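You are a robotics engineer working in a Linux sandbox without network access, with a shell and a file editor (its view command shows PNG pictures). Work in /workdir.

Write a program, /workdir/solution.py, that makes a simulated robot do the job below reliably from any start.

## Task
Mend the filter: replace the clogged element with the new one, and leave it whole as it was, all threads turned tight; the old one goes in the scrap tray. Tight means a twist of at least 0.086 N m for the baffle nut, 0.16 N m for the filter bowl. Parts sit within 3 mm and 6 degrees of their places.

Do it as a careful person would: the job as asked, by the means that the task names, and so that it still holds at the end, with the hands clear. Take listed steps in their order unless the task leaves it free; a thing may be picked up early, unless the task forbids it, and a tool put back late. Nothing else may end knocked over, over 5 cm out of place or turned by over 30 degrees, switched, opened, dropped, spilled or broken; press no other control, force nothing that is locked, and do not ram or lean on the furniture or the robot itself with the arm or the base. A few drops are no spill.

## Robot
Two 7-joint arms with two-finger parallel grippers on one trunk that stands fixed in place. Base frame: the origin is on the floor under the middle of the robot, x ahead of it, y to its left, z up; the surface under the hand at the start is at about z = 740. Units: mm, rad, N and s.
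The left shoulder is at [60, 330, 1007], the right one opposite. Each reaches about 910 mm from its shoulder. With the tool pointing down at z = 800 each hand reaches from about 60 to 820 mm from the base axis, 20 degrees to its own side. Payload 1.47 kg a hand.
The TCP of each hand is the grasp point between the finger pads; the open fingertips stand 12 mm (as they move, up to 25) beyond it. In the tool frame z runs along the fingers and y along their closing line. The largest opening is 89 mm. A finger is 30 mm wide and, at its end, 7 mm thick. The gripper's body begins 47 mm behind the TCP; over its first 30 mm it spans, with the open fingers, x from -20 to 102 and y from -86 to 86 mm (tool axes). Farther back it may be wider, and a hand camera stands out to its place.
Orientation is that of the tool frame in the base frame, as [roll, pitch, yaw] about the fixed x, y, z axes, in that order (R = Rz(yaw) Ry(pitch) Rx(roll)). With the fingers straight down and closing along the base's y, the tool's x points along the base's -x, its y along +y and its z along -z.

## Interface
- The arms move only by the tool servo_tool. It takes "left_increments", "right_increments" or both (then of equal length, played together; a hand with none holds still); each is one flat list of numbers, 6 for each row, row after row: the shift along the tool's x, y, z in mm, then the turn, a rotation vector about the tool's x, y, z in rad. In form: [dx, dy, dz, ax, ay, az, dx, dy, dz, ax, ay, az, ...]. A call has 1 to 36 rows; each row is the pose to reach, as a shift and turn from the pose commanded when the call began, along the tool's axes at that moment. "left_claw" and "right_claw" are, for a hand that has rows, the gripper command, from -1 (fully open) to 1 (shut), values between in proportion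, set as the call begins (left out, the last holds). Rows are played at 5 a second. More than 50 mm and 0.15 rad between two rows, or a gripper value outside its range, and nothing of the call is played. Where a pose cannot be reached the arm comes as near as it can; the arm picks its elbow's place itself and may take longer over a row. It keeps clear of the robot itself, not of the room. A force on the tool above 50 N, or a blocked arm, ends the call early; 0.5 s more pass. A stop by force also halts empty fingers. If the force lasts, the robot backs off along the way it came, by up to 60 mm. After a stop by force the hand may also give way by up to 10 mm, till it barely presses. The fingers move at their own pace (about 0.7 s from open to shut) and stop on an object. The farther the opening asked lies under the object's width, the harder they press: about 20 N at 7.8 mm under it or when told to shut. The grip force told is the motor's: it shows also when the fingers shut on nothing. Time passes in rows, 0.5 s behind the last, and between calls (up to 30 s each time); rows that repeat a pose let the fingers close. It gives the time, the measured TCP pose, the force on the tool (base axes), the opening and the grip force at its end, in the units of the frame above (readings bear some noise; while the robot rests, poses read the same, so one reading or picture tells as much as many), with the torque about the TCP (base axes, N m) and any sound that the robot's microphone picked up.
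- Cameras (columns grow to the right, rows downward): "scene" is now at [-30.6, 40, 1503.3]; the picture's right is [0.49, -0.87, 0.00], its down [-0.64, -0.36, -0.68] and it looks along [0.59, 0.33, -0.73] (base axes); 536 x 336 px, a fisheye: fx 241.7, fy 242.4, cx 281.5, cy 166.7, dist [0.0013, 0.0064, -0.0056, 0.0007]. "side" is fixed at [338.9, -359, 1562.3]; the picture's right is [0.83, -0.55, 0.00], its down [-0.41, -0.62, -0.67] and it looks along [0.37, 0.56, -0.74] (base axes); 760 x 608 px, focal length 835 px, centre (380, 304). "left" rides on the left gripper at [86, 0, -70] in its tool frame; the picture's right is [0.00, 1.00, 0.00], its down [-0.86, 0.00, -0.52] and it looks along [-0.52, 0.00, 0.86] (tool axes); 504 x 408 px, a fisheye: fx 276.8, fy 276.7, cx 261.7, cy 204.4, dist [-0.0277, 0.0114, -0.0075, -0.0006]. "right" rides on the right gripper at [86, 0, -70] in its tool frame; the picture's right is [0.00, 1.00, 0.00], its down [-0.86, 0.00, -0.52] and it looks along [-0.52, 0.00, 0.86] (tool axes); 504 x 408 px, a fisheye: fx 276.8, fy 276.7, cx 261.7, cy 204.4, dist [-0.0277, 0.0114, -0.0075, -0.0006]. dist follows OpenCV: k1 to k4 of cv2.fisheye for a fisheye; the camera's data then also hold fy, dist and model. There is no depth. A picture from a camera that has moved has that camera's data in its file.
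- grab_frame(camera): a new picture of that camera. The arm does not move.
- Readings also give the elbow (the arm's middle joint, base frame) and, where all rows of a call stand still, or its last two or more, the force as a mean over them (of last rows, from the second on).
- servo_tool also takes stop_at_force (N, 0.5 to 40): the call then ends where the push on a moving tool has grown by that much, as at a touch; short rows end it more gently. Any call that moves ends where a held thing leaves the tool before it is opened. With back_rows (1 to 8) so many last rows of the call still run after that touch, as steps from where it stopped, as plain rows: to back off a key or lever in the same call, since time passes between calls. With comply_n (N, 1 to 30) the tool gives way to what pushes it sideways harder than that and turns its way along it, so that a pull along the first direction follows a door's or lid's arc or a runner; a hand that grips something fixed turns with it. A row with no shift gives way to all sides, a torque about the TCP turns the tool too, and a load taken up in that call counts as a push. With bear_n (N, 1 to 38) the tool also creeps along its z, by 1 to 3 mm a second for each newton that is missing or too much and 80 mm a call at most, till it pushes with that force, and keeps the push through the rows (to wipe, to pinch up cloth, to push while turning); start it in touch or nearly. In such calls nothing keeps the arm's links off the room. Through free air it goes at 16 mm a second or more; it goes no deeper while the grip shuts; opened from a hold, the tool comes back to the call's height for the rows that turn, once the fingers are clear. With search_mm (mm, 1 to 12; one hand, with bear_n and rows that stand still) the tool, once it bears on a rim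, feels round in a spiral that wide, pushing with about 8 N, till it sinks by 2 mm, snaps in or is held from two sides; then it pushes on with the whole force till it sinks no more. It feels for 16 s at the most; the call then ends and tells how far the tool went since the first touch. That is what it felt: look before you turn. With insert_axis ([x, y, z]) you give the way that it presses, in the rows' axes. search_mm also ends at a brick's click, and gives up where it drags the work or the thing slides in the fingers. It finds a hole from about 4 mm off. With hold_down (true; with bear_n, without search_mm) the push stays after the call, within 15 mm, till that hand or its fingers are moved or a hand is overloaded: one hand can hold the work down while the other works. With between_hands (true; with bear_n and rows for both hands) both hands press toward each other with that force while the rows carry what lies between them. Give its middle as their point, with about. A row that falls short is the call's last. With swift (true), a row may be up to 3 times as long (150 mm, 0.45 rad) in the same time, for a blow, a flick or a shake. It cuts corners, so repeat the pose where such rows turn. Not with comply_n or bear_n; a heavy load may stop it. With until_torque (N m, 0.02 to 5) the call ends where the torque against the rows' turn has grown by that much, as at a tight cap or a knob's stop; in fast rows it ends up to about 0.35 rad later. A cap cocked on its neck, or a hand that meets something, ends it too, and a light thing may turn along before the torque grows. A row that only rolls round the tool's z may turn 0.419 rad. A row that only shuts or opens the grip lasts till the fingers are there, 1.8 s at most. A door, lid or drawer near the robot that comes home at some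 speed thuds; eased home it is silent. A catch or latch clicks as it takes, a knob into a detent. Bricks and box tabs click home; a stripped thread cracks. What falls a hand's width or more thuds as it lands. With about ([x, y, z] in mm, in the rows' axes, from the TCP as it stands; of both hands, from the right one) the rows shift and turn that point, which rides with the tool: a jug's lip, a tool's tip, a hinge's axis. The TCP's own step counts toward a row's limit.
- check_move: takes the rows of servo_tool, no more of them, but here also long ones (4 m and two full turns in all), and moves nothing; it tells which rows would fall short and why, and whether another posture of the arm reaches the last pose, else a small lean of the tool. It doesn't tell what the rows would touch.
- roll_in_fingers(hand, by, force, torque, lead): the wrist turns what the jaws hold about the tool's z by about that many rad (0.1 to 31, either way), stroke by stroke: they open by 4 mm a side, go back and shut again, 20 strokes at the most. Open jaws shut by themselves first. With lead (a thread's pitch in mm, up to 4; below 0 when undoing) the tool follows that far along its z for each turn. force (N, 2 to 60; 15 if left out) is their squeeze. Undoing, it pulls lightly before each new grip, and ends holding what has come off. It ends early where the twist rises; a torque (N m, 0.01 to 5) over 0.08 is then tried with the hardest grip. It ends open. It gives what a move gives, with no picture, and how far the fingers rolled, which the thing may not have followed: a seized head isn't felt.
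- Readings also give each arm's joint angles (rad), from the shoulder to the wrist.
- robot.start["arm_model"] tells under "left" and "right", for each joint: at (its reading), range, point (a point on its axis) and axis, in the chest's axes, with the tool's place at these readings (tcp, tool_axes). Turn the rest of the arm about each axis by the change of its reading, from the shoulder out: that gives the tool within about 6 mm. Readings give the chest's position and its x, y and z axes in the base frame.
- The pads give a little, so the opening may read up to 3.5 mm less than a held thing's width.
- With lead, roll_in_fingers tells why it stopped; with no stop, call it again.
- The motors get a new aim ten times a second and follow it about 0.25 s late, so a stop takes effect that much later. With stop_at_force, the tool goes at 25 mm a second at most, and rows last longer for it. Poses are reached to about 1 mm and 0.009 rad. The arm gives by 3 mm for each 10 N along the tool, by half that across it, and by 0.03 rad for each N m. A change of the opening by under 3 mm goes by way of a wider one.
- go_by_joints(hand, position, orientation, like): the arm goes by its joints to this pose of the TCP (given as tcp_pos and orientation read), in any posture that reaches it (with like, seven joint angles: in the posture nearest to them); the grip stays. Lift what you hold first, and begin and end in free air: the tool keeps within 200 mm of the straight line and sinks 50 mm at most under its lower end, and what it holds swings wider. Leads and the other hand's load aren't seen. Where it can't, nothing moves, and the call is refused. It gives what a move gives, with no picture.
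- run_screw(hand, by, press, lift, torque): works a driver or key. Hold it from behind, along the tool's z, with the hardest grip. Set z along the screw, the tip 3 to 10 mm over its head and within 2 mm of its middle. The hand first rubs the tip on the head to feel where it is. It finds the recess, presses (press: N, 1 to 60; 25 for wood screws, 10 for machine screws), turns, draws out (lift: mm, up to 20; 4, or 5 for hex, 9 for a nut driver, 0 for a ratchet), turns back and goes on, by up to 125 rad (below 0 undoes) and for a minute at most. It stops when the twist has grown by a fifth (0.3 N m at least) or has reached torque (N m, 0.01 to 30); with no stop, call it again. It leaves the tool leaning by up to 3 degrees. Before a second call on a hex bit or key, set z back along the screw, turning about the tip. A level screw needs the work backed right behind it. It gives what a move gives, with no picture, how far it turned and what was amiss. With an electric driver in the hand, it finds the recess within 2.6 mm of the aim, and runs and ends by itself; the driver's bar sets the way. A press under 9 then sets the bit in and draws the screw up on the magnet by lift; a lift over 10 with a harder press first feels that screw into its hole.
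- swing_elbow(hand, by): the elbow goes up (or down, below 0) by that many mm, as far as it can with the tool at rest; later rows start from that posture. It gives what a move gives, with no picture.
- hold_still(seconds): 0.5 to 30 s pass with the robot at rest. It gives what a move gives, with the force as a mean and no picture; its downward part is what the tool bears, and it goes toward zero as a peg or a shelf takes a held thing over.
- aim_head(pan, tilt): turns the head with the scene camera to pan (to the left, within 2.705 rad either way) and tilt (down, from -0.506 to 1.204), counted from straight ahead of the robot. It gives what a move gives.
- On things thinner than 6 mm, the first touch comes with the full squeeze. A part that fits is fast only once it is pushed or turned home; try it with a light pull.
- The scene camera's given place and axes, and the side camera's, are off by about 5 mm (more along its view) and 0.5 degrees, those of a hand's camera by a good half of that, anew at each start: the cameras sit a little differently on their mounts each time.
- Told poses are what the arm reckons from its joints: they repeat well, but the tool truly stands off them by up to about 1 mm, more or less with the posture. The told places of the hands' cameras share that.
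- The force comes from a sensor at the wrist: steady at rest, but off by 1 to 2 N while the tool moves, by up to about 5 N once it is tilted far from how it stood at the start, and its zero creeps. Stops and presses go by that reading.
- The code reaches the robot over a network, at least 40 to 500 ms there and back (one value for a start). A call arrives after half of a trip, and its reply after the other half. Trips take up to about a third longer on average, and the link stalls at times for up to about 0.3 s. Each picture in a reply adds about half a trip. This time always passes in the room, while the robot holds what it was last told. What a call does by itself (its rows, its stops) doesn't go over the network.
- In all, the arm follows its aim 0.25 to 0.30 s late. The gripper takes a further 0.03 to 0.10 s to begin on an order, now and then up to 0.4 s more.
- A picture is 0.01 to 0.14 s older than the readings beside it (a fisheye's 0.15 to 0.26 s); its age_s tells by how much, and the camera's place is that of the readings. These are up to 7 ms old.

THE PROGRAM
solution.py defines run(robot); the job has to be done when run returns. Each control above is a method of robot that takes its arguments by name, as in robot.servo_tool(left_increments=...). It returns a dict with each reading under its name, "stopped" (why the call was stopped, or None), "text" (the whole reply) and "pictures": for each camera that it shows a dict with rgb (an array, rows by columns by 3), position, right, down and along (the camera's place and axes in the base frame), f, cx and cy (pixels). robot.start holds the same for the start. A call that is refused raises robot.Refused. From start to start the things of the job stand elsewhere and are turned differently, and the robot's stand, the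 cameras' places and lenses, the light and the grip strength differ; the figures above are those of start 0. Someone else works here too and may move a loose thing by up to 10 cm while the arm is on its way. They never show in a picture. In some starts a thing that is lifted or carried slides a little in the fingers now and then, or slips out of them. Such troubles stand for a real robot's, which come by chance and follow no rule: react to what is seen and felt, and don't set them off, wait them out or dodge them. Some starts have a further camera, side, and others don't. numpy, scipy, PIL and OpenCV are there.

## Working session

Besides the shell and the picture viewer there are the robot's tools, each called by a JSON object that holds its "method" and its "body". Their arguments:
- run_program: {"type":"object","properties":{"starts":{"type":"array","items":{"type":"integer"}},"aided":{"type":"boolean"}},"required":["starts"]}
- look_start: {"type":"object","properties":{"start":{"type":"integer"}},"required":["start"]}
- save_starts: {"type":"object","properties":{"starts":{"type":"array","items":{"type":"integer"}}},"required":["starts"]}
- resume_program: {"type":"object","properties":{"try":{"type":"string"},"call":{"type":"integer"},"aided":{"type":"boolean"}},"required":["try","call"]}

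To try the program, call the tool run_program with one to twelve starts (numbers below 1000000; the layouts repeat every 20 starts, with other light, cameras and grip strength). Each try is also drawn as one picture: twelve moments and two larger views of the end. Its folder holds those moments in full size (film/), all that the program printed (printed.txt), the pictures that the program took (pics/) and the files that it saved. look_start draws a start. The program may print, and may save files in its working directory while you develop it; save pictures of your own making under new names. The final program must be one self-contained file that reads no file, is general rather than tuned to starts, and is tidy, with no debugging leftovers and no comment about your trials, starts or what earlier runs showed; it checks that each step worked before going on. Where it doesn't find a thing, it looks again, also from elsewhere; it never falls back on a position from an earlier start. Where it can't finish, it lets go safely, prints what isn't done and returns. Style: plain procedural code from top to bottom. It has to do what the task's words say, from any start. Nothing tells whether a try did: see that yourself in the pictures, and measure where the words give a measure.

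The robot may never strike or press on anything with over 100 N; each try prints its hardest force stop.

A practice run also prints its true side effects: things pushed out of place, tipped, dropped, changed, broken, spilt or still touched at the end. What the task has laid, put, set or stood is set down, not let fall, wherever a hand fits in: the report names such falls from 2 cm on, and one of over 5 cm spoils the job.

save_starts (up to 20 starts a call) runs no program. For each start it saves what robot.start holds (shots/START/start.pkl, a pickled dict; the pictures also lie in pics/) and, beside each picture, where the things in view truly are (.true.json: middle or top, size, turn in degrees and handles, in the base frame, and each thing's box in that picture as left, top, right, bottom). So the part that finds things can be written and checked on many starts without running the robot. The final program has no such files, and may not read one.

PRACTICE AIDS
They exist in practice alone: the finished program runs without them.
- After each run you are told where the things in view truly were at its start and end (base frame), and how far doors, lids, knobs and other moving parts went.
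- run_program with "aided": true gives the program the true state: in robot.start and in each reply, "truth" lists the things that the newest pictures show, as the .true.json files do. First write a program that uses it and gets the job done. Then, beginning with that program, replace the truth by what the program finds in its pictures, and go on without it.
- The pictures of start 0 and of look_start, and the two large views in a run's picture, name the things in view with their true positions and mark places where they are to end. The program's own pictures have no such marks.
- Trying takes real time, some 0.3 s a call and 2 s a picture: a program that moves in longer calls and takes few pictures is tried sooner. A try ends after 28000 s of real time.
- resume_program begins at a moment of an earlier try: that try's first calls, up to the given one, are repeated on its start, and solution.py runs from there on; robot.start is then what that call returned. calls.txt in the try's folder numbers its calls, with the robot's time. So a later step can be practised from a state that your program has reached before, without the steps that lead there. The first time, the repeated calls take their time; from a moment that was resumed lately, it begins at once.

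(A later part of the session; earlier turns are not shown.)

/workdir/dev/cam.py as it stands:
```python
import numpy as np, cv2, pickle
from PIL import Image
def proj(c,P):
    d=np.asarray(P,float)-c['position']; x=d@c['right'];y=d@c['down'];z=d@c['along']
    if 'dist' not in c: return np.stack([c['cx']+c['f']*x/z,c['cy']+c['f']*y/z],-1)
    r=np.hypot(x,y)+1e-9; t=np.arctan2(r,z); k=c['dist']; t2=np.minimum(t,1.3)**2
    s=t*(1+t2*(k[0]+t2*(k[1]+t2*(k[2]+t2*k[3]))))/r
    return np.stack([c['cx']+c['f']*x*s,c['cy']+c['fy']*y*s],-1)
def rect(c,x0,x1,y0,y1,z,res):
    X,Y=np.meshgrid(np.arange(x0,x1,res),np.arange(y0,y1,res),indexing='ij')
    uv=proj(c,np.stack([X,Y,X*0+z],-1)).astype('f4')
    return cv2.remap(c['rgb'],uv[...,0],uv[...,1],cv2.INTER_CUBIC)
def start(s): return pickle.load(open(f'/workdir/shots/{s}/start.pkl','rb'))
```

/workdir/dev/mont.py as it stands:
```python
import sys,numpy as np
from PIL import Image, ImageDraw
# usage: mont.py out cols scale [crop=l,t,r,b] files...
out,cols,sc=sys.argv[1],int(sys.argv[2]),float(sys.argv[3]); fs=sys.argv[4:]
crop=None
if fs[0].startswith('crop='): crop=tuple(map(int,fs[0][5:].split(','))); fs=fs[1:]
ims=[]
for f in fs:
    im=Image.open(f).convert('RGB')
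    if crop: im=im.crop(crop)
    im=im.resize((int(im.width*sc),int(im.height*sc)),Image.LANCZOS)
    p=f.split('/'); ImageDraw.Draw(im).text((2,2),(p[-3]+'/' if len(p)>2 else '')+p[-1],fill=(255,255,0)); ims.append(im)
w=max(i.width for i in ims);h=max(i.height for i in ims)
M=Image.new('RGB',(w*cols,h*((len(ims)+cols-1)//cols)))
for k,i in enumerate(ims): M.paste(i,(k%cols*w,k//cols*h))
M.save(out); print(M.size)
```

{"method": "run_program", "body": {"starts": [7,6,2,4,5,8,9,10,12,13,15,16], "aided": true}}

```text
start 7: the program crashed; ended at 102 s after 70 calls; force stops 0; side effects: none; picture: runs/008_start7/film.png
truly, at the start (base frame, mm): new element middle [376.0, 22.0, 757.0], turned 68.0 degrees; baffle nut middle [498.0, -10.0, 827.0], turned -90.0 degrees; filter bowl middle [498.0, -10.0, 828.0], turned -90.0 degrees; clogged element middle [498.0, -10.0, 801.0], turned -90.0 degrees; scrap tray top [594.0, 158.0, 744.0], turned -120.0 degrees; ejector plate middle [343.0, -223.0, 772.0], turned -90.0 degrees; core plate middle [458.0, -213.0, 749.0], turned -90.0 degrees; spares tray middle [428.0, 150.0, 746.0], turned -90.0 degrees; cavity plate middle [573.0, -213.0, 751.0], turned -90.0 degrees; scrap tray middle [594.0, 158.0, 755.0], turned -120.0 degrees
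truly, at the end (base frame, mm): new element middle [368.0, -5.0, 757.0], turned 64.0 degrees; baffle nut middle [498.0, -10.0, 827.0], turned -90.0 degrees; filter bowl middle [487.0, 182.0, 775.0], turned -123.0 degrees; clogged element middle [498.0, -10.0, 801.0], turned -90.0 degrees; scrap tray top [595.0, 158.0, 744.0], turned -119.0 degrees; spares tray middle [428.0, 150.0, 746.0], turned -90.0 degrees; scrap tray middle [595.0, 158.0, 755.0], turned -119.0 degrees; ejector plate middle [343.0, -223.0, 772.0], turned -90.0 degrees; core plate middle [458.0, -213.0, 749.0], turned -90.0 degrees; cavity plate middle [573.0, -213.0, 751.0], turned -90.0 degrees; spacer block middle [343.0, -623.0, 757.0], turned -90.0 degrees
 ~~~^^^^^^^
  File "solution.py", line 138, in job
    undo(c,835,3,51,'filter bowl',68); lost('bowl'); put(spots[1],791,1.57,'filter bowl')
                                                     ~~~^^^^^^^^^^^^^^^^^^^^^^^^^^^^^^^^^
  File "solution.py", line 81, in put
    go([*q,zz],y); move([*q,z+20],down(y)); up(-30,step=2,stop_at_force=2); S['held']=None
    ~~^^^^^^^^^^^
  File "solution.py", line 63, in go
    move(p0+(p-p0)*i/n,down(yy),w=w); elbow()
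    ~~~~^^^^^^^^^^^^^^^^^^^^^^^^^^^^
  File "solution.py", line 38, in move
    return play([np.r_[d,a]*(i+1)/n for i in range(n)],tag,w,**kw)
  File "solution.py", line 32, in play
    return rec(S['robot'].servo_tool(left_increments=[float(x) for x in np.ravel(rows)],**kw),tag,(p+R@l[:3],R@Rot.from_rotvec(l[3:]).as_matrix()))
  File "solution.py", line 24, in rec
    if r['stopped'] and 'changed by as' not in r['stopped'] and 'torque grew' not in r['stopped']: print('   STOP',r['stopped']); raise Stop
                                                                                                                                  ^^^^^^^^^^
<run_path>.Stop

During handling of the above exception, another exception occurred:

Traceback (most recent call last):
  File "solution.py", line 113, in run
    p,R=pose(); move([p[0],p[1],1000],w=89); look(tag='lost2'); go([S['c'][0]-30,S['c'][1]+100,1020],.3); look(tag='lost3')
                                                                ~~^^^^^^^^^^^^^^^^^^^^^^^^^^^^^^^^^^^^^^
  File "solution.py", line 62, in go
    if abs(y-y0)>.3: spin((y-y0)/n)
                     ~~~~^^^^^^^^^^
  File "solution.py", line 42, in spin
    return play([np.zeros(6)]*wait+[np.array([0,0,-dz,0,0,-a])*(i+1)/n for i in range(n)],'spin %.2f'%a,w,**kw)
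  File "solution.py", line 32, in play
    return rec(S['robot'].servo_tool(left_increments=[float(x) for x in np.ravel(rows)],**kw),tag,(p+R@l[:3],R@Rot.from_rotvec(l[3:]).as_matrix()))
  File "solution.py", line 24, in rec
    if r['stopped'] and 'changed by as' not in r['stopped'] and 'torque grew' not in r['stopped']: print('   STOP',r['stopped']); raise Stop
                                                                                                                                  ^^^^^^^^^^
<run_path>.Stop

start 6: the program ran to its end; ended at 448 s after 272 calls; force stops 0; side effects: none; picture: runs/008_start6/film.png
truly, at the start (base frame, mm): new element middle [398.0, 52.0, 757.0], turned -177.0 degrees; baffle nut middle [498.0, 40.0, 827.0], turned -90.0 degrees; filter bowl middle [498.0, 40.0, 828.0], turned -90.0 degrees; clogged element middle [498.0, 40.0, 801.0], turned -90.0 degrees; scrap tray top [585.0, 210.0, 744.0], turned -103.0 degrees; spares tray middle [428.0, 200.0, 746.0], turned -90.0 degrees; core plate middle [458.0, -163.0, 749.0], turned -90.0 degrees; cavity plate middle [573.0, -163.0, 751.0], turned -90.0 degrees; ejector plate middle [343.0, -173.0, 772.0], turned -90.0 degrees; scrap tray middle [585.0, 210.0, 755.0], turned -103.0 degrees
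truly, at the end (base frame, mm): new element middle [498.0, 40.0, 801.0], turned -176.0 degrees; baffle nut middle [498.0, 40.0, 827.0], turned 109.0 degrees; filter bowl middle [498.0, 40.0, 828.0], turned 134.0 degrees; clogged element middle [585.0, 210.0, 761.0], turned -163.0 degrees; scrap tray top [585.0, 210.0, 744.0], turned -103.0 degrees; spares tray middle [428.0, 200.0, 746.0], turned -90.0 degrees; scrap tray middle [585.0, 210.0, 755.0], turned -103.0 degrees; core plate middle [458.0, -163.0, 749.0], turned -90.0 degrees; cavity plate middle [573.0, -163.0, 751.0], turned -90.0 degrees; ejector plate middle [343.0, -173.0, 772.0], turned -90.0 degrees; spacer block middle [343.0, -573.0, 757.0], turned -90.0 degrees; leaflet middle [828.0, 285.0, 873.0], turned -74.0 degrees
DONE

start 2: the program ran to its end; ended at 17 s after 10 calls; force stops 0; side effects: none; picture: runs/008_start2/film.png
truly, at the start (base frame, mm): new element middle [640.0, -1.0, 757.0], turned 135.0 degrees; baffle nut middle [548.0, -10.0, 827.0], turned -90.0 degrees; filter bowl middle [548.0, -10.0, 828.0], turned -90.0 degrees; clogged element middle [548.0, -10.0, 801.0], turned -90.0 degrees; scrap tray top [623.0, 165.0, 744.0], turned -77.0 degrees; ejector plate middle [393.0, -223.0, 772.0], turned -90.0 degrees; core plate middle [508.0, -213.0, 749.0], turned -90.0 degrees; spares tray middle [478.0, 150.0, 746.0], turned -90.0 degrees; cavity plate middle [623.0, -213.0, 751.0], turned -90.0 degrees
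truly, at the end (base frame, mm): new element middle [640.0, -1.0, 757.0], turned 135.0 degrees; baffle nut middle [548.0, -10.0, 827.0], turned -90.0 degrees; filter bowl middle [548.0, -10.0, 828.0], turned -90.0 degrees; clogged element middle [548.0, -10.0, 801.0], turned -90.0 degrees; scrap tray top [623.0, 165.0, 744.0], turned -77.0 degrees; spares tray middle [478.0, 150.0, 746.0], turned -90.0 degrees; scrap tray middle [623.0, 165.0, 755.0], turned -77.0 degrees; ejector plate middle [393.0, -223.0, 772.0], turned -90.0 degrees; core plate middle [508.0, -213.0, 749.0], turned -90.0 degrees; leaflet middle [877.0, 56.0, 873.0], turned -81.0 degrees; cavity plate middle [623.0, -213.0, 751.0], turned -90.0 degrees; spacer block middle [393.0, -623.0, 757.0], turned -90.0 degrees
STOP stopped (left hand): the arm was blocked (forearm on something outside); the commanded pose is now the measured one

start 4: the program ran to its end; ended at 16 s after 11 calls; force stops 0; side effects: none; picture: runs/008_start4/film.png
truly, at the start (base frame, mm): new element middle [466.0, -21.0, 757.0], turned 116.0 degrees; baffle nut middle [548.0, -10.0, 827.0], turned -90.0 degrees; filter bowl middle [548.0, -10.0, 828.0], turned -90.0 degrees; clogged element middle [548.0, -10.0, 801.0], turned -90.0 degrees; scrap tray top [622.0, 168.0, 744.0], turned -118.0 degrees; ejector plate middle [393.0, -223.0, 772.0], turned -90.0 degrees; core plate middle [508.0, -213.0, 749.0], turned -90.0 degrees; spares tray middle [478.0, 150.0, 746.0], turned -90.0 degrees; cavity plate middle [623.0, -213.0, 751.0], turned -90.0 degrees
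truly, at the end (base frame, mm): new element middle [466.0, -21.0, 757.0], turned 116.0 degrees; baffle nut middle [548.0, -10.0, 827.0], turned -90.0 degrees; filter bowl middle [548.0, -10.0, 828.0], turned -90.0 degrees; clogged element middle [548.0, -10.0, 801.0], turned -90.0 degrees; scrap tray top [622.0, 168.0, 744.0], turned -118.0 degrees; spares tray middle [478.0, 150.0, 746.0], turned -90.0 degrees; scrap tray middle [622.0, 168.0, 755.0], turned -118.0 degrees; ejector plate middle [393.0, -223.0, 772.0], turned -90.0 degrees; leaflet middle [820.0, 194.0, 873.0], turned -87.0 degrees; core plate middle [508.0, -213.0, 749.0], turned -90.0 degrees; cavity plate middle [623.0, -213.0, 751.0], turned -90.0 degrees; spacer block middle [393.0, -623.0, 757.0], turned -90.0 degrees
STOP stopped in row 3 (left hand): the arm was blocked (upper arm on something outside); the commanded pose is now the measured one

start 5: the program ran to its end; ended at 13 s after 10 calls; force stops 0; side effects: none; picture: runs/008_start5/film.png
truly, at the start (base frame, mm): new element middle [669.0, 38.0, 757.0], turned -111.0 degrees; baffle nut middle [548.0, -10.0, 827.0], turned -90.0 degrees; filter bowl middle [548.0, -10.0, 828.0], turned -90.0 degrees; clogged element middle [548.0, -10.0, 801.0], turned -90.0 degrees; scrap tray top [649.0, 191.0, 744.0], turned -87.0 degrees; spares tray middle [478.0, 150.0, 746.0], turned -90.0 degrees; ejector plate middle [393.0, -223.0, 772.0], turned -90.0 degrees; core plate middle [508.0, -213.0, 749.0], turned -90.0 degrees
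truly, at the end (base frame, mm): new element middle [669.0, 38.0, 757.0], turned -111.0 degrees; baffle nut middle [548.0, -10.0, 827.0], turned -90.0 degrees; filter bowl middle [548.0, -10.0, 828.0], turned -90.0 degrees; clogged element middle [548.0, -10.0, 801.0], turned -90.0 degrees; scrap tray top [649.0, 191.0, 744.0], turned -87.0 degrees; spares tray middle [478.0, 150.0, 746.0], turned -90.0 degrees; scrap tray middle [649.0, 191.0, 755.0], turned -87.0 degrees; ejector plate middle [393.0, -223.0, 772.0], turned -90.0 degrees; leaflet middle [849.0, 74.0, 873.0], turned -86.0 degrees; core plate middle [508.0, -213.0, 749.0], turned -90.0 degrees; cavity plate middle [623.0, -213.0, 751.0], turned -90.0 degrees; spacer block middle [393.0, -623.0, 757.0], turned -90.0 degrees
STOP stopped (left hand): the arm was blocked (forearm on something outside); the commanded pose is now the measured one

start 8: the program ran to its end; ended at 236 s after 172 calls; force stops 0; side effects: none; picture: runs/008_start8/film.png
truly, at the start (base frame, mm): new element middle [611.0, 74.0, 757.0], turned -69.0 degrees; baffle nut middle [498.0, 40.0, 827.0], turned -90.0 degrees; filter bowl middle [498.0, 40.0, 828.0], turned -90.0 degrees; clogged element middle [498.0, 40.0, 801.0], turned -90.0 degrees; scrap tray top [570.0, 212.0, 744.0], turned -98.0 degrees; ejector plate middle [343.0, -173.0, 772.0], turned -90.0 degrees; core plate middle [458.0, -163.0, 749.0], turned -90.0 degrees; spares tray middle [428.0, 200.0, 746.0], turned -90.0 degrees; cavity plate middle [573.0, -163.0, 751.0], turned -90.0 degrees; scrap tray middle [570.0, 212.0, 755.0], turned -98.0 degrees
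truly, at the end (base frame, mm): new element middle [613.0, 73.0, 757.0], turned -68.0 degrees; baffle nut middle [358.0, 30.0, 749.0], turned -106.0 degrees; filter bowl middle [319.0, 170.0, 784.0], turned -49.0 degrees; clogged element middle [577.0, -19.0, 753.0], turned -92.0 degrees; scrap tray top [570.0, 212.0, 744.0], turned -98.0 degrees; cavity plate middle [573.0, -163.0, 751.0], turned -90.0 degrees; core plate middle [458.0, -163.0, 749.0], turned -90.0 degrees; scrap tray middle [570.0, 212.0, 755.0], turned -98.0 degrees; leaflet middle [762.0, 218.0, 873.0], turned -93.0 degrees; spares tray middle [428.0, 200.0, 746.0], turned -90.0 degrees; ejector plate middle [343.0, -173.0, 772.0], turned -90.0 degrees; spacer block middle [343.0, -573.0, 757.0], turned -90.0 degrees; spacer block middle [343.0, -643.0, 757.0], turned -90.0 degrees
STOP stopped in row 5 (left hand): the held thing left the tool; the commanded pose is now the measured one

start 9: the program crashed; ended at 94 s after 66 calls; force stops 0; side effects: none; picture: runs/008_start9/film.png
truly, at the start (base frame, mm): new element middle [389.0, -23.0, 757.0], turned 113.0 degrees; baffle nut middle [498.0, -10.0, 827.0], turned -90.0 degrees; filter bowl middle [498.0, -10.0, 828.0], turned -90.0 degrees; clogged element middle [498.0, -10.0, 801.0], turned -90.0 degrees; scrap tray top [608.0, 129.0, 744.0], turned -106.0 degrees; ejector plate middle [343.0, -223.0, 772.0], turned -90.0 degrees; core plate middle [458.0, -213.0, 749.0], turned -90.0 degrees; spares tray middle [428.0, 150.0, 746.0], turned -90.0 degrees; cavity plate middle [573.0, -213.0, 751.0], turned -90.0 degrees; scrap tray middle [608.0, 129.0, 755.0], turned -106.0 degrees
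truly, at the end (base frame, mm): new element middle [389.0, -23.0, 757.0], turned 113.0 degrees; baffle nut middle [498.0, -10.0, 827.0], turned -90.0 degrees; filter bowl middle [424.0, 269.0, 772.0], turned -169.0 degrees; clogged element middle [498.0, -10.0, 801.0], turned -90.0 degrees; scrap tray top [608.0, 129.0, 744.0], turned -106.0 degrees; spares tray middle [428.0, 150.0, 746.0], turned -90.0 degrees; scrap tray middle [608.0, 129.0, 755.0], turned -106.0 degrees; ejector plate middle [343.0, -223.0, 772.0], turned -90.0 degrees; leaflet middle [823.0, 85.0, 873.0], turned -98.0 degrees; core plate middle [458.0, -213.0, 749.0], turned -90.0 degrees; cavity plate middle [573.0, -213.0, 751.0], turned -90.0 degrees; spacer block middle [343.0, -623.0, 757.0], turned -90.0 degrees
ow 4 (left hand): the arm was blocked (forearm on something outside); the commanded pose is now the measured one
Traceback (most recent call last):
  File "solution.py", line 109, in run
    try: job(robot)
         ~~~^^^^^^^
  File "solution.py", line 138, in job
    undo(c,835,3,51,'filter bowl',68); lost('bowl'); put(spots[1],791,1.57,'filter bowl')
                                                     ~~~^^^^^^^^^^^^^^^^^^^^^^^^^^^^^^^^^
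  File "solution.py", line 81, in put
    go([*q,zz],y); move([*q,z+20],down(y)); up(-30,step=2,stop_at_force=2); S['held']=None
    ~~^^^^^^^^^^^
  File "solution.py", line 63, in go
    move(p0+(p-p0)*i/n,down(yy),w=w); elbow()
    ~~~~^^^^^^^^^^^^^^^^^^^^^^^^^^^^
  File "solution.py", line 38, in move
    return play([np.r_[d,a]*(i+1)/n for i in range(n)],tag,w,**kw)
  File "solution.py", line 32, in play
    return rec(S['robot'].servo_tool(left_increments=[float(x) for x in np.ravel(rows)],**kw),tag,(p+R@l[:3],R@Rot.from_rotvec(l[3:]).as_matrix()))
  File "solution.py", line 24, in rec
    if r['stopped'] and 'changed by as' not in r['stopped'] and 'torque grew' not in r['stopped']: print('   STOP',r['stopped']); raise Stop
                                                                                                                                  ^^^^^^^^^^
<run_path>.Stop

During handling of the above exception, another exception occurred:

Traceback (most recent call last):
  File "solution.py", line 113, in run
    p,R=pose(); move([p[0],p[1],1000],w=89); look(tag='lost2'); go([S['c'][0]-30,S['c'][1]+100,1020],.3); look(tag='lost3')
                ~~~~^^^^^^^^^^^^^^^^^^^^^^^
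  File "solution.py", line 38, in move
    return play([np.r_[d,a]*(i+1)/n for i in range(n)],tag,w,**kw)
  File "solution.py", line 32, in play
    return rec(S['robot'].servo_tool(left_increments=[float(x) for x in np.ravel(rows)],**kw),tag,(p+R@l[:3],R@Rot.from_rotvec(l[3:]).as_matrix()))
  File "solution.py", line 24, in rec
    if r['stopped'] and 'changed by as' not in r['stopped'] and 'torque grew' not in r['stopped']: print('   STOP',r['stopped']); raise Stop
                                                                                                                                  ^^^^^^^^^^
<run_path>.Stop

start 10: the program crashed; ended at 117 s after 94 calls; force stops 0; side effects: none; picture: runs/008_start10/film.png
truly, at the start (base frame, mm): new element middle [437.0, 163.0, 757.0], turned 56.0 degrees; baffle nut middle [498.0, 90.0, 827.0], turned -90.0 degrees; filter bowl middle [498.0, 90.0, 828.0], turned -90.0 degrees; clogged element middle [498.0, 90.0, 801.0], turned -90.0 degrees; scrap tray top [613.0, 197.0, 744.0], turned -110.0 degrees; spares tray middle [428.0, 250.0, 746.0], turned -90.0 degrees; core plate middle [458.0, -113.0, 749.0], turned -90.0 degrees; cavity plate middle [573.0, -113.0, 751.0], turned -90.0 degrees; ejector plate middle [343.0, -123.0, 772.0], turned -90.0 degrees; scrap tray middle [613.0, 197.0, 755.0], turned -110.0 degrees
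truly, at the end (base frame, mm): new element middle [437.0, 163.0, 757.0], turned 56.0 degrees; baffle nut middle [498.0, 90.0, 828.0], turned 145.0 degrees; filter bowl middle [318.0, 220.0, 784.0], turned -49.0 degrees; clogged element middle [498.0, 90.0, 801.0], turned -90.0 degrees; scrap tray top [613.0, 197.0, 744.0], turned -110.0 degrees; scrap tray middle [613.0, 197.0, 755.0], turned -110.0 degrees; spares tray middle [428.0, 250.0, 746.0], turned -90.0 degrees; core plate middle [458.0, -113.0, 749.0], turned -90.0 degrees; cavity plate middle [573.0, -113.0, 751.0], turned -90.0 degrees; ejector plate middle [343.0, -123.0, 772.0], turned -90.0 degrees; spacer block middle [343.0, -523.0, 757.0], turned -90.0 degrees; spacer block middle [343.0, -593.0, 757.0], turned -90.0 degrees; leaflet middle [808.0, 316.0, 873.0], turned -92.0 degrees
w 13 (left hand): the arm was blocked; the commanded pose is now the measured one
Traceback (most recent call last):
  File "solution.py", line 109, in run
    try: job(robot)
         ~~~^^^^^^^
  File "solution.py", line 139, in job
    undo(c,848.5,1,23,'baffle nut',35); lost('nut'); put(spots[0],770.5,1.57,'baffle nut')
    ~~~~^^^^^^^^^^^^^^^^^^^^^^^^^^^^^^
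  File "solution.py", line 77, in undo
    spin(Y0-Y1,w=w+16,wait=3); move([*c,z],down(Y0))
    ~~~~^^^^^^^^^^^^^^^^^^^^^
  File "solution.py", line 42, in spin
    return play([np.zeros(6)]*wait+[np.array([0,0,-dz,0,0,-a])*(i+1)/n for i in range(n)],'spin %.2f'%a,w,**kw)
  File "solution.py", line 32, in play
    return rec(S['robot'].servo_tool(left_increments=[float(x) for x in np.ravel(rows)],**kw),tag,(p+R@l[:3],R@Rot.from_rotvec(l[3:]).as_matrix()))
  File "solution.py", line 24, in rec
    if r['stopped'] and 'changed by as' not in r['stopped'] and 'torque grew' not in r['stopped']: print('   STOP',r['stopped']); raise Stop
                                                                                                                                  ^^^^^^^^^^
<run_path>.Stop

During handling of the above exception, another exception occurred:

Traceback (most recent call last):
  File "solution.py", line 113, in run
    p,R=pose(); move([p[0],p[1],1000],w=89); look(tag='lost2'); go([S['c'][0]-30,S['c'][1]+100,1020],.3); look(tag='lost3')
                                                                ~~^^^^^^^^^^^^^^^^^^^^^^^^^^^^^^^^^^^^^^
  File "solution.py", line 63, in go
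    move(p0+(p-p0)*i/n,down(yy),w=w); elbow()
    ~~~~^^^^^^^^^^^^^^^^^^^^^^^^^^^^
  File "solution.py", line 38, in move
    return play([np.r_[d,a]*(i+1)/n for i in range(n)],tag,w,**kw)
  File "solution.py", line 32, in play
    return rec(S['robot'].servo_tool(left_increments=[float(x) for x in np.ravel(rows)],**kw),tag,(p+R@l[:3],R@Rot.from_rotvec(l[3:]).as_matrix()))
  File "solution.py", line 24, in rec
    if r['stopped'] and 'changed by as' not in r['stopped'] and 'torque grew' not in r['stopped']: print('   STOP',r['stopped']); raise Stop
                                                                                                                                  ^^^^^^^^^^
<run_path>.Stop

start 12: the program ran to its end; ended at 141 s after 93 calls; force stops 0; side effects: none; picture: runs/008_start12/film.png
truly, at the start (base frame, mm): new element middle [575.0, 368.0, 757.0], turned -15.0 degrees; baffle nut middle [648.0, 90.0, 827.0], turned -90.0 degrees; filter bowl middle [648.0, 90.0, 828.0], turned -90.0 degrees; clogged element middle [648.0, 90.0, 801.0], turned -90.0 degrees; scrap tray top [718.0, 257.0, 744.0], turned -101.0 degrees; ejector plate middle [493.0, -123.0, 772.0], turned -90.0 degrees; core plate middle [608.0, -113.0, 749.0], turned -90.0 degrees; spares tray middle [578.0, 250.0, 746.0], turned -90.0 degrees; cavity plate middle [723.0, -113.0, 751.0], turned -90.0 degrees
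truly, at the end (base frame, mm): new element middle [575.0, 368.0, 757.0], turned -15.0 degrees; baffle nut middle [648.0, 90.0, 827.0], turned -90.0 degrees; filter bowl middle [623.0, 183.0, 766.0], turned -75.0 degrees; clogged element middle [648.0, 90.0, 801.0], turned -90.0 degrees; scrap tray top [727.0, 263.0, 744.0], turned -101.0 degrees; spares tray middle [578.0, 250.0, 746.0], turned -90.0 degrees; scrap tray middle [727.0, 263.0, 755.0], turned -101.0 degrees; core plate middle [608.0, -113.0, 749.0], turned -90.0 degrees; cavity plate middle [723.0, -113.0, 751.0], turned -90.0 degrees; leaflet middle [967.0, 214.0, 873.0], turned -109.0 degrees; ejector plate middle [493.0, -123.0, 772.0], turned -90.0 degrees; spacer block middle [493.0, -523.0, 757.0], turned -90.0 degrees; spacer block middle [493.0, -593.0, 757.0], turned -90.0 degrees
STOP stopped in row 4 (left hand): the arm was blocked (forearm on something outside); the commanded pose is now the measured one

start 13: the program crashed; ended at 11 s after 6 calls; force stops 0; side effects: none; picture: runs/008_start13/film.png
truly, at the start (base frame, mm): new element middle [484.0, 364.0, 757.0], turned -124.0 degrees; baffle nut middle [448.0, 40.0, 827.0], turned -90.0 degrees; filter bowl middle [448.0, 40.0, 828.0], turned -90.0 degrees; clogged element middle [448.0, 40.0, 801.0], turned -90.0 degrees; scrap tray top [510.0, 253.0, 744.0], turned -69.0 degrees; cavity plate middle [523.0, -163.0, 751.0], turned -90.0 degrees; core plate middle [408.0, -163.0, 749.0], turned -90.0 degrees; scrap tray middle [510.0, 253.0, 755.0], turned -69.0 degrees; ejector plate middle [293.0, -173.0, 772.0], turned -90.0 degrees; spares tray middle [378.0, 200.0, 746.0], turned -90.0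 degrees
truly, at the end (base frame, mm): new element middle [484.0, 364.0, 757.0], turned -124.0 degrees; baffle nut middle [448.0, 40.0, 827.0], turned -90.0 degrees; filter bowl middle [448.0, 40.0, 828.0], turned -90.0 degrees; clogged element middle [448.0, 40.0, 801.0], turned -90.0 degrees; scrap tray top [510.0, 253.0, 744.0], turned -69.0 degrees; ejector plate middle [293.0, -173.0, 772.0], turned -90.0 degrees; scrap tray middle [510.0, 253.0, 755.0], turned -69.0 degrees; core plate middle [408.0, -163.0, 749.0], turned -90.0 degrees; spacer block middle [293.0, -573.0, 757.0], turned -90.0 degrees; spares tray middle [378.0, 200.0, 746.0], turned -90.0 degrees; cavity plate middle [523.0, -163.0, 751.0], turned -90.0 degrees; leaflet middle [747.0, 165.0, 873.0], turned -76.0 degrees
STOP stopped (left hand): the arm was blocked (forearm on something outside); the commanded pose is now the measured one
Traceback (most recent call last):
  File "solution.py", line 109, in run
    try: job(robot)
         ~~~^^^^^^^
  File "solution.py", line 124, in job
    rec(robot.go_by_joints(hand='left',position=[450,150,1080],orientation=[np.pi,0,.3-np.pi],like=[2.0,0.5,-1.6,1.85,0.5,1.4,-2.6]),'gbj'); look(tag='survey')
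    ~~~^^^^^^^^^^^^^^^^^^^^^^^^^^^^^^^^^^^^^^^^^^^^^^^^^^^^^^^^^^^^^^^^^^^^^^^^^^^^^^^^^^^^^^^^^^^^^^^^^^^^^^^^^^^^^^^^^^^^^^^^^^^^^^^^^^^^
  File "solution.py", line 24, in rec
    if r['stopped'] and 'changed by as' not in r['stopped'] and 'torque grew' not in r['stopped']: print('   STOP',r['stopped']); raise Stop
                                                                                                                                  ^^^^^^^^^^
<run_path>.Stop

During handling of the above exception, another exception occurred:

Traceback (most recent call last):
  File "solution.py", line 113, in run
    p,R=pose(); move([p[0],p[1],1000],w=89); look(tag='lost2'); go([S['c'][0]-30,S['c'][1]+100,1020],.3); look(tag='lost3')
                ~~~~^^^^^^^^^^^^^^^^^^^^^^^
  File "solution.py", line 38, in move
    return play([np.r_[d,a]*(i+1)/n for i in range(n)],tag,w,**kw)
  File "solution.py", line 32, in play
    return rec(S['robot'].servo_tool(left_increments=[float(x) for x in np.ravel(rows)],**kw),tag,(p+R@l[:3],R@Rot.from_rotvec(l[3:]).as_matrix()))
  File "solution.py", line 24, in rec
    if r['stopped'] and 'changed by as' not in r['stopped'] and 'torque grew' not in r['stopped']: print('   STOP',r['stopped']); raise Stop
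                                                                                                                                  ^^^^^^^^^^
<run_path>.Stop

start 15: the program crashed; ended at 376 s after 258 calls; force stops 0; side effects: none; picture: runs/008_start15/film.png
truly, at the start (base frame, mm): new element middle [356.0, 351.0, 757.0], turned 63.0 degrees; baffle nut middle [448.0, 90.0, 827.0], turned -90.0 degrees; filter bowl middle [448.0, 90.0, 828.0], turned -90.0 degrees; clogged element middle [448.0, 90.0, 801.0], turned -90.0 degrees; scrap tray top [501.0, 281.0, 744.0], turned -94.0 degrees; scrap tray middle [501.0, 281.0, 755.0], turned -94.0 degrees; cavity plate middle [523.0, -113.0, 751.0], turned -90.0 degrees; core plate middle [408.0, -113.0, 749.0], turned -90.0 degrees; spares tray middle [378.0, 250.0, 746.0], turned -90.0 degrees; ejector plate middle [293.0, -123.0, 772.0], turned -90.0 degrees
truly, at the end (base frame, mm): new element middle [448.0, 90.0, 801.0], turned 63.0 degrees; baffle nut middle [448.0, 90.0, 827.0], turned 59.0 degrees; filter bowl middle [268.0, 220.0, 784.0], turned -48.0 degrees; clogged element middle [502.0, 281.0, 761.0], turned -173.0 degrees; scrap tray top [501.0, 281.0, 744.0], turned -94.0 degrees; spares tray middle [378.0, 250.0, 746.0], turned -90.0 degrees; scrap tray middle [501.0, 281.0, 755.0], turned -94.0 degrees; core plate middle [408.0, -113.0, 749.0], turned -90.0 degrees; spacer block middle [293.0, -523.0, 757.0], turned -90.0 degrees; ejector plate middle [293.0, -123.0, 772.0], turned -90.0 degrees; cavity plate middle [523.0, -113.0, 751.0], turned -90.0 degrees; spacer block middle [293.0, -593.0, 757.0], turned -90.0 degrees; leaflet middle [757.0, 247.0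, 873.0], turned -79.0 degrees
t):
  File "solution.py", line 109, in run
    try: job(robot)
         ~~~^^^^^^^
  File "solution.py", line 151, in job
    pick('filter bowl',791,51,1.57,915); screw(c,835,3,51,'filter bowl',.25)
    ~~~~^^^^^^^^^^^^^^^^^^^^^^^^^^^^^^^
  File "solution.py", line 85, in pick
    q=xy(name); go([*q,900],y,w=w+25); look(tag='over '+name)
                ~~^^^^^^^^^^^^^^^^^^^
  File "solution.py", line 63, in go
    move(p0+(p-p0)*i/n,down(yy),w=w); elbow()
    ~~~~^^^^^^^^^^^^^^^^^^^^^^^^^^^^
  File "solution.py", line 38, in move
    return play([np.r_[d,a]*(i+1)/n for i in range(n)],tag,w,**kw)
  File "solution.py", line 32, in play
    return rec(S['robot'].servo_tool(left_increments=[float(x) for x in np.ravel(rows)],**kw),tag,(p+R@l[:3],R@Rot.from_rotvec(l[3:]).as_matrix()))
  File "solution.py", line 24, in rec
    if r['stopped'] and 'changed by as' not in r['stopped'] and 'torque grew' not in r['stopped']: print('   STOP',r['stopped']); raise Stop
                                                                                                                                  ^^^^^^^^^^
<run_path>.Stop

During handling of the above exception, another exception occurred:

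Traceback (most recent call last):
  File "solution.py", line 113, in run
    p,R=pose(); move([p[0],p[1],1000],w=89); look(tag='lost2'); go([S['c'][0]-30,S['c'][1]+100,1020],.3); look(tag='lost3')
                                                                ~~^^^^^^^^^^^^^^^^^^^^^^^^^^^^^^^^^^^^^^
  File "solution.py", line 62, in go
    if abs(y-y0)>.3: spin((y-y0)/n)
                     ~~~~^^^^^^^^^^
  File "solution.py", line 42, in spin
    return play([np.zeros(6)]*wait+[np.array([0,0,-dz,0,0,-a])*(i+1)/n for i in range(n)],'spin %.2f'%a,w,**kw)
  File "solution.py", line 32, in play
    return rec(S['robot'].servo_tool(left_increments=[float(x) for x in np.ravel(rows)],**kw),tag,(p+R@l[:3],R@Rot.from_rotvec(l[3:]).as_matrix()))
  File "solution.py", line 24, in rec
    if r['stopped'] and 'changed by as' not in r['stopped'] and 'torque grew' not in r['stopped']: print('   STOP',r['stopped']); raise Stop
                                                                                                                                  ^^^^^^^^^^
<run_path>.Stop

start 16: the program crashed; ended at 262 s after 185 calls; force stops 0; side effects: none; picture: runs/008_start16/film.png
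truly, at the start (base frame, mm): new element middle [388.0, 67.0, 757.0], turned -114.0 degrees; baffle nut middle [448.0, 90.0, 827.0], turned -90.0 degrees; filter bowl middle [448.0, 90.0, 828.0], turned -90.0 degrees; clogged element middle [448.0, 90.0, 801.0], turned -90.0 degrees; scrap tray top [521.0, 223.0, 744.0], turned -97.0 degrees; core plate middle [408.0, -113.0, 749.0], turned -90.0 degrees; ejector plate middle [293.0, -123.0, 772.0], turned -90.0 degrees; cavity plate middle [523.0, -113.0, 751.0], turned -90.0 degrees; spares tray middle [378.0, 250.0, 746.0], turned -90.0 degrees; scrap tray middle [521.0, 223.0, 755.0], turned -97.0 degrees
truly, at the end (base frame, mm): new element middle [389.0, 67.0, 757.0], turned -114.0 degrees; baffle nut middle [309.0, 79.0, 749.0], turned -92.0 degrees; filter bowl middle [268.0, 220.0, 784.0], turned -50.0 degrees; clogged element middle [522.0, 222.0, 761.0], turned -163.0 degrees; scrap tray top [521.0, 223.0, 744.0], turned -97.0 degrees; scrap tray middle [521.0, 223.0, 755.0], turned -97.0 degrees; spares tray middle [378.0, 250.0, 746.0], turned -90.0 degrees; core plate middle [408.0, -113.0, 749.0], turned -90.0 degrees; cavity plate middle [523.0, -113.0, 751.0], turned -90.0 degrees; leaflet middle [732.0, 247.0, 873.0], turned -94.0 degrees; ejector plate middle [293.0, -123.0, 772.0], turned -90.0 degrees; spacer block middle [293.0, -523.0, 757.0], turned -90.0 degrees; spacer block middle [293.0, -593.0, 757.0], turned -90.0 degrees
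STOP None
Traceback (most recent call last):
  File "solution.py", line 109, in run
    try: job(robot)
         ~~~^^^^^^^
  File "solution.py", line 147, in job
    pick('new element',780,25,y,895); go([*c,895],y); move([*c,885],down(y)); look(tag='held new'); lost('new')
                                                                                                    ~~~~^^^^^^^
  File "solution.py", line 137, in lost
    if S['r']['left_width']<10: print('LOST',n); raise Stop
                                                 ^^^^^^^^^^
<run_path>.Stop

During handling of the above exception, another exception occurred:

Traceback (most recent call last):
  File "solution.py", line 113, in run
    p,R=pose(); move([p[0],p[1],1000],w=89); look(tag='lost2'); go([S['c'][0]-30,S['c'][1]+100,1020],.3); look(tag='lost3')
                                                                ~~^^^^^^^^^^^^^^^^^^^^^^^^^^^^^^^^^^^^^^
  File "solution.py", line 63, in go
    move(p0+(p-p0)*i/n,down(yy),w=w); elbow()
    ~~~~^^^^^^^^^^^^^^^^^^^^^^^^^^^^
  File "solution.py", line 38, in move
    return play([np.r_[d,a]*(i+1)/n for i in range(n)],tag,w,**kw)
  File "solution.py", line 32, in play
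    return rec(S['robot'].servo_tool(left_increments=[float(x) for x in np.ravel(rows)],**kw),tag,(p+R@l[:3],R@Rot.from_rotvec(l[3:]).as_matrix()))
  File "solution.py", line 24, in rec
    if r['stopped'] and 'changed by as' not in r['stopped'] and 'torque grew' not in r['stopped']: print('   STOP',r['stopped']); raise Stop
                                                                                                                                  ^^^^^^^^^^
<run_path>.Stop
```

```bash
cd /workdir; grep -E 'MOVED|LOST|STOP|   X' runs/008*/log.txt | cut -c1-250 | head -40
```

```text
runs/008_start10/log.txt:   X ['the left forearm leant on something, up to 20 N']
runs/008_start10/log.txt:   STOP stopped in row 13 (left hand): the arm was blocked; the commanded pose is now the measured one
runs/008_start10/log.txt:   X ['the left forearm leant on something, up to 13 N']
runs/008_start10/log.txt:   X ['the left forearm leant on something, up to 30 N']
runs/008_start10/log.txt:   X ['the left forearm leant on something, up to 56 N']
runs/008_start10/log.txt:   STOP stopped in row 3 (left hand): the arm was blocked (forearm on something outside); the commanded pose is now the measured one
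runs/008_start12/log.txt:   X ['the left forearm leant on something, up to 37 N']
runs/008_start12/log.txt:   STOP stopped in row 4 (left hand): the arm was blocked (forearm on something outside); the commanded pose is now the measured one
runs/008_start12/log.txt:   X ['heard: thud']
runs/008_start13/log.txt:   X ['the left forearm leant on something, up to 49 N', 'stopped (left hand): the arm was blocked (forearm on something outside); the commanded pose is now the measured one']
runs/008_start13/log.txt:   STOP stopped (left hand): the arm was blocked (forearm on something outside); the commanded pose is now the measured one
runs/008_start13/log.txt:   X ['the left wrist leant on something, up to 25 N']
runs/008_start13/log.txt:   STOP stopped in row 3 (left hand): the arm was blocked; the commanded pose is now the measured one
runs/008_start15/log.txt:   X ['the left upper arm leant on something, up to 38 N']
runs/008_start15/log.txt:   STOP stopped in row 2 (left hand): the arm was blocked (upper arm on something outside); the commanded pose is now the measured one
runs/008_start15/log.txt:   X ['the left upper arm leant on something, up to 20 N']
runs/008_start15/log.txt:   X ['the left upper arm leant on something, up to 39 N']
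runs/008_start15/log.txt:   STOP stopped in row 2 (left hand): the arm was blocked (upper arm on something outside); the commanded pose is now the measured one
runs/008_start16/log.txt:LOST new
runs/008_start16/log.txt:   X ['the left forearm leant on something, up to 40 N']
runs/008_start16/log.txt:   STOP stopped in row 2 (left hand): the arm was blocked (forearm on something outside); the commanded pose is now the measured one
runs/008_start2/log.txt:   X ['the left forearm leant on something, up to 32 N', 'stopped (left hand): the arm was blocked (forearm on something outside); the commanded pose is now the measured one']
runs/008_start2/log.txt:   STOP stopped (left hand): the arm was blocked (forearm on something outside); the commanded pose is now the measured one
runs/008_start4/log.txt:   X ['the left upper arm leant on something, up to 113 N']
runs/008_start4/log.txt:   STOP stopped in row 3 (left hand): the arm was blocked (upper arm on something outside); the commanded pose is now the measured one
runs/008_start5/log.txt:   X ['the left forearm leant on something, up to 31 N', 'stopped (left hand): the arm was blocked (forearm on something outside); the commanded pose is now the measured one']
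runs/008_start5/log.txt:   STOP stopped (left hand): the arm was blocked (forearm on something outside); the commanded pose is now the measured one
runs/008_start5/log.txt:   X ['the left forearm leant on something, up to 23 N']
runs/008_start5/log.txt:   X ['the left forearm leant on something, up to 18 N']
runs/008_start7/log.txt:   X ['the left upper arm leant on something, up to 27 N']
runs/008_start7/log.txt:   STOP stopped in row 3 (left hand): the arm was blocked; the commanded pose is now the measured one
runs/008_start7/log.txt:   X ['the left upper arm leant on something, up to 29 N']
runs/008_start7/log.txt:   STOP stopped in row 2 (left hand): the arm was blocked (upper arm on something outside); the commanded pose is now the measured one
runs/008_start8/log.txt:   X ['heard: thud']
runs/008_start8/log.txt:   STOP stopped in row 5 (left hand): the held thing left the tool; the commanded pose is now the measured one
runs/008_start9/log.txt:   X ['the left forearm leant on something, up to 52 N']
runs/008_start9/log.txt:   STOP stopped in row 4 (left hand): the arm was blocked (forearm on something outside); the commanded pose is now the measured one
runs/008_start9/log.txt:   X ['the left forearm leant on something, up to 13 N']
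runs/008_start9/log.txt:   X ['the left forearm leant on something, up to 40 N', 'heard: thud']
runs/008_start9/log.txt:   STOP stopped in row 2 (left hand): the arm was blocked (forearm on something outside); the commanded pose is now the measured one
```

```bash
cd /workdir
for s in 7 2 4 5 9 10 12 13 15 16; do echo S$s; grep -m1 -B3 'leant' runs/008_start$s/log.txt | grep -v '   T' | sed -E 's/ err.*j7/ j7/; s/IN.*//' | cut -c1-120; done; grep -h '^gbj' runs/008*/log.txt | sed -E 's/ F .*j7/ j7/' | cut -c1-100 | head -4
```

```text
S7
move t 92.4 p [413.1, 35.6, 910.6] j7 0.182 el [  18  160 1248] 
spin -1.56 t 94.1 p [413.4, 34.8, 910.7] j7 -1.084 el [  70  241 1291] 
move t 95.4 p [387.3, 50.8, 908.0] j7 -1.112 el [  40  248 1292] 
   X ['the left upper arm leant on something, up to 27 N']
S2
 t 0.0 p [342.2, 191.2, 1135.7]  F [0.0, 0.0, 0.0] Mz 0.0 w 88.8 g 0.0 j7 -2.782 el [ -43  342 1286]  
gbj t 4.9 p [352.5, 188.6, 1131.5]  F [-0.1, 0.2, -0.2] Mz -0.01 w 88.8 g 0.0 j7 -2.787 el [ -27  343 1291]  ft hand): t
   X ['the left forearm leant on something, up to 32 N', 'stopped (left hand): the arm was blocked (forearm on something
S4
gbj t 5.8 p [449.7, 149.7, 1080.2]  F [0.2, -0.1, -0.2] Mz -0.01 w 88.7 g 0.1 j7 -2.717 el [  32  228 1285]  
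move t 9.3 p [502.0, 179.2, 1039.6] j7 -2.635 el [  89  275 1298]  row 3 (left hand): the arm was blocked (upper arm on 
   X ['the left upper arm leant on something, up to 113 N']
S5
 t 0.0 p [357.2, 160.6, 1103.6]  F [0.0, 0.0, 0.0] Mz 0.0 w 88.9 g 0.0 j7 -2.7 el [ -23  345 1293]  
gbj t 3.7 p [362.9, 153.7, 1103.8]  F [0.0, -0.4, 0.1] Mz 0.0 w 88.9 g 0.1 j7 -2.66 el [  -8  356 1296]  ft hand): the a
   X ['the left forearm leant on something, up to 31 N', 'stopped (left hand): the arm was blocked (forearm on something
S9
move t 86.1 p [492.4, 120.4, 911.2] j7 -0.01 el [  81  163 1253] 
spin -1.57 t 87.6 p [492.3, 119.6, 911.3] j7 -1.34 el [ 105  234 1285] 
move t 89.3 p [488.7, 230.2, 909.5] j7 -1.21 el [ 113  358 1299] 
   X ['the left forearm leant on something, up to 52 N']
S10
spin 3.94 t 104.5 p [498.3, 90.4, 849.3] j7 2.363 el [ 209  342 1264] 
move t 105.8 p [498.4, 90.5, 849.3] j7 2.375 el [ 212  347 1262] 
spin -4.10 t 109.0 p [497.7, 88.6, 850.6] j7 -0.597 el [ 274  443 1180] 
   X ['the left forearm leant on something, up to 20 N']
S12
   swivel -0.8260846447170584
swing t 114.6 p [557.9, 154.8, 910.4] j7 0.747 el [ 225  405 1243] 
spin -1.57 t 117.3 p [558.7, 152.6, 915.1] j7 -0.492 el [ 244  435 1217] 
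   X ['the left forearm leant on something, up to 37 N']
S13
 t 0.0 p [482.2, 453.3, 1084.0]  F [0.0, 0.0, 0.0] Mz 0.0 w 88.9 g 0.1 j7 2.621 el [ 103  261 1293]  
gbj t 6.5 p [492.6, 373.1, 1121.7]  F [0.5, -0.6, -0.1] Mz -0.01 w 88.9 g 0.0 j7 0.826 el [  63  336 1305]  ft hand): th
   X ['the left forearm leant on something, up to 49 N', 'stopped (left hand): the arm was blocked (forearm on something
S15
swing t 366.7 p [358.1, 154.6, 902.8] j7 0.532 el [ 111  481 1258]  
spin -1.07 t 367.9 p [358.1, 154.8, 902.8] j7 -0.386 el [ 150  521 1217]  
move t 369.7 p [348.2, 162.3, 902.5] j7 -0.414 el [ 132  521 1224]  row 2 (left hand): the arm was blocked (upper arm on
   X ['the left upper arm leant on something, up to 38 N']
S16
spin -1.27 t 261.4 p [447.7, 89.7, 999.9] j7 -1.663 el [ 233  458 1213] 
move t 262.4 p [442.5, 101.9, 1005.3] j7 -1.676 el [ 225  468 1213] 
   X ['the left forearm leant on something, up to 40 N']
gbj t 5.5 p [450.5, 150.2, 1080.2]  j7 -2.721 el [  33  229 1286]  
gbj t 6.3 p [450.3, 149.8, 1080.9]  j7 -2.721 el [  33  229 1286]  
gbj t 6.5 p [492.6, 373.1, 1121.7]  j7 0.826 el [  63  336 1305]  ft hand): the arm was blocked (for
gbj t 9.2 p [450.2, 149.9, 1080.5]  j7 -2.724 el [  32  228 1285]  
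```

```bash
cd /workdir; ls runs/008_start9/film | tr '\n' ' '; python3 dev/mont.py v/a.png 3 1.0 $(for s in 9 10 15 4 13 12; do ls runs/008_start$s/film/* | sed -n 11p; done)
```

```text
00_0s.png 01_11s.png 02_18s.png 03_28s.png 04_34s.png 05_46s.png 06_51s.png 07_63s.png 08_69s.png 09_83s.png 10_88s.png 11_94s.png (1920, 800)
```

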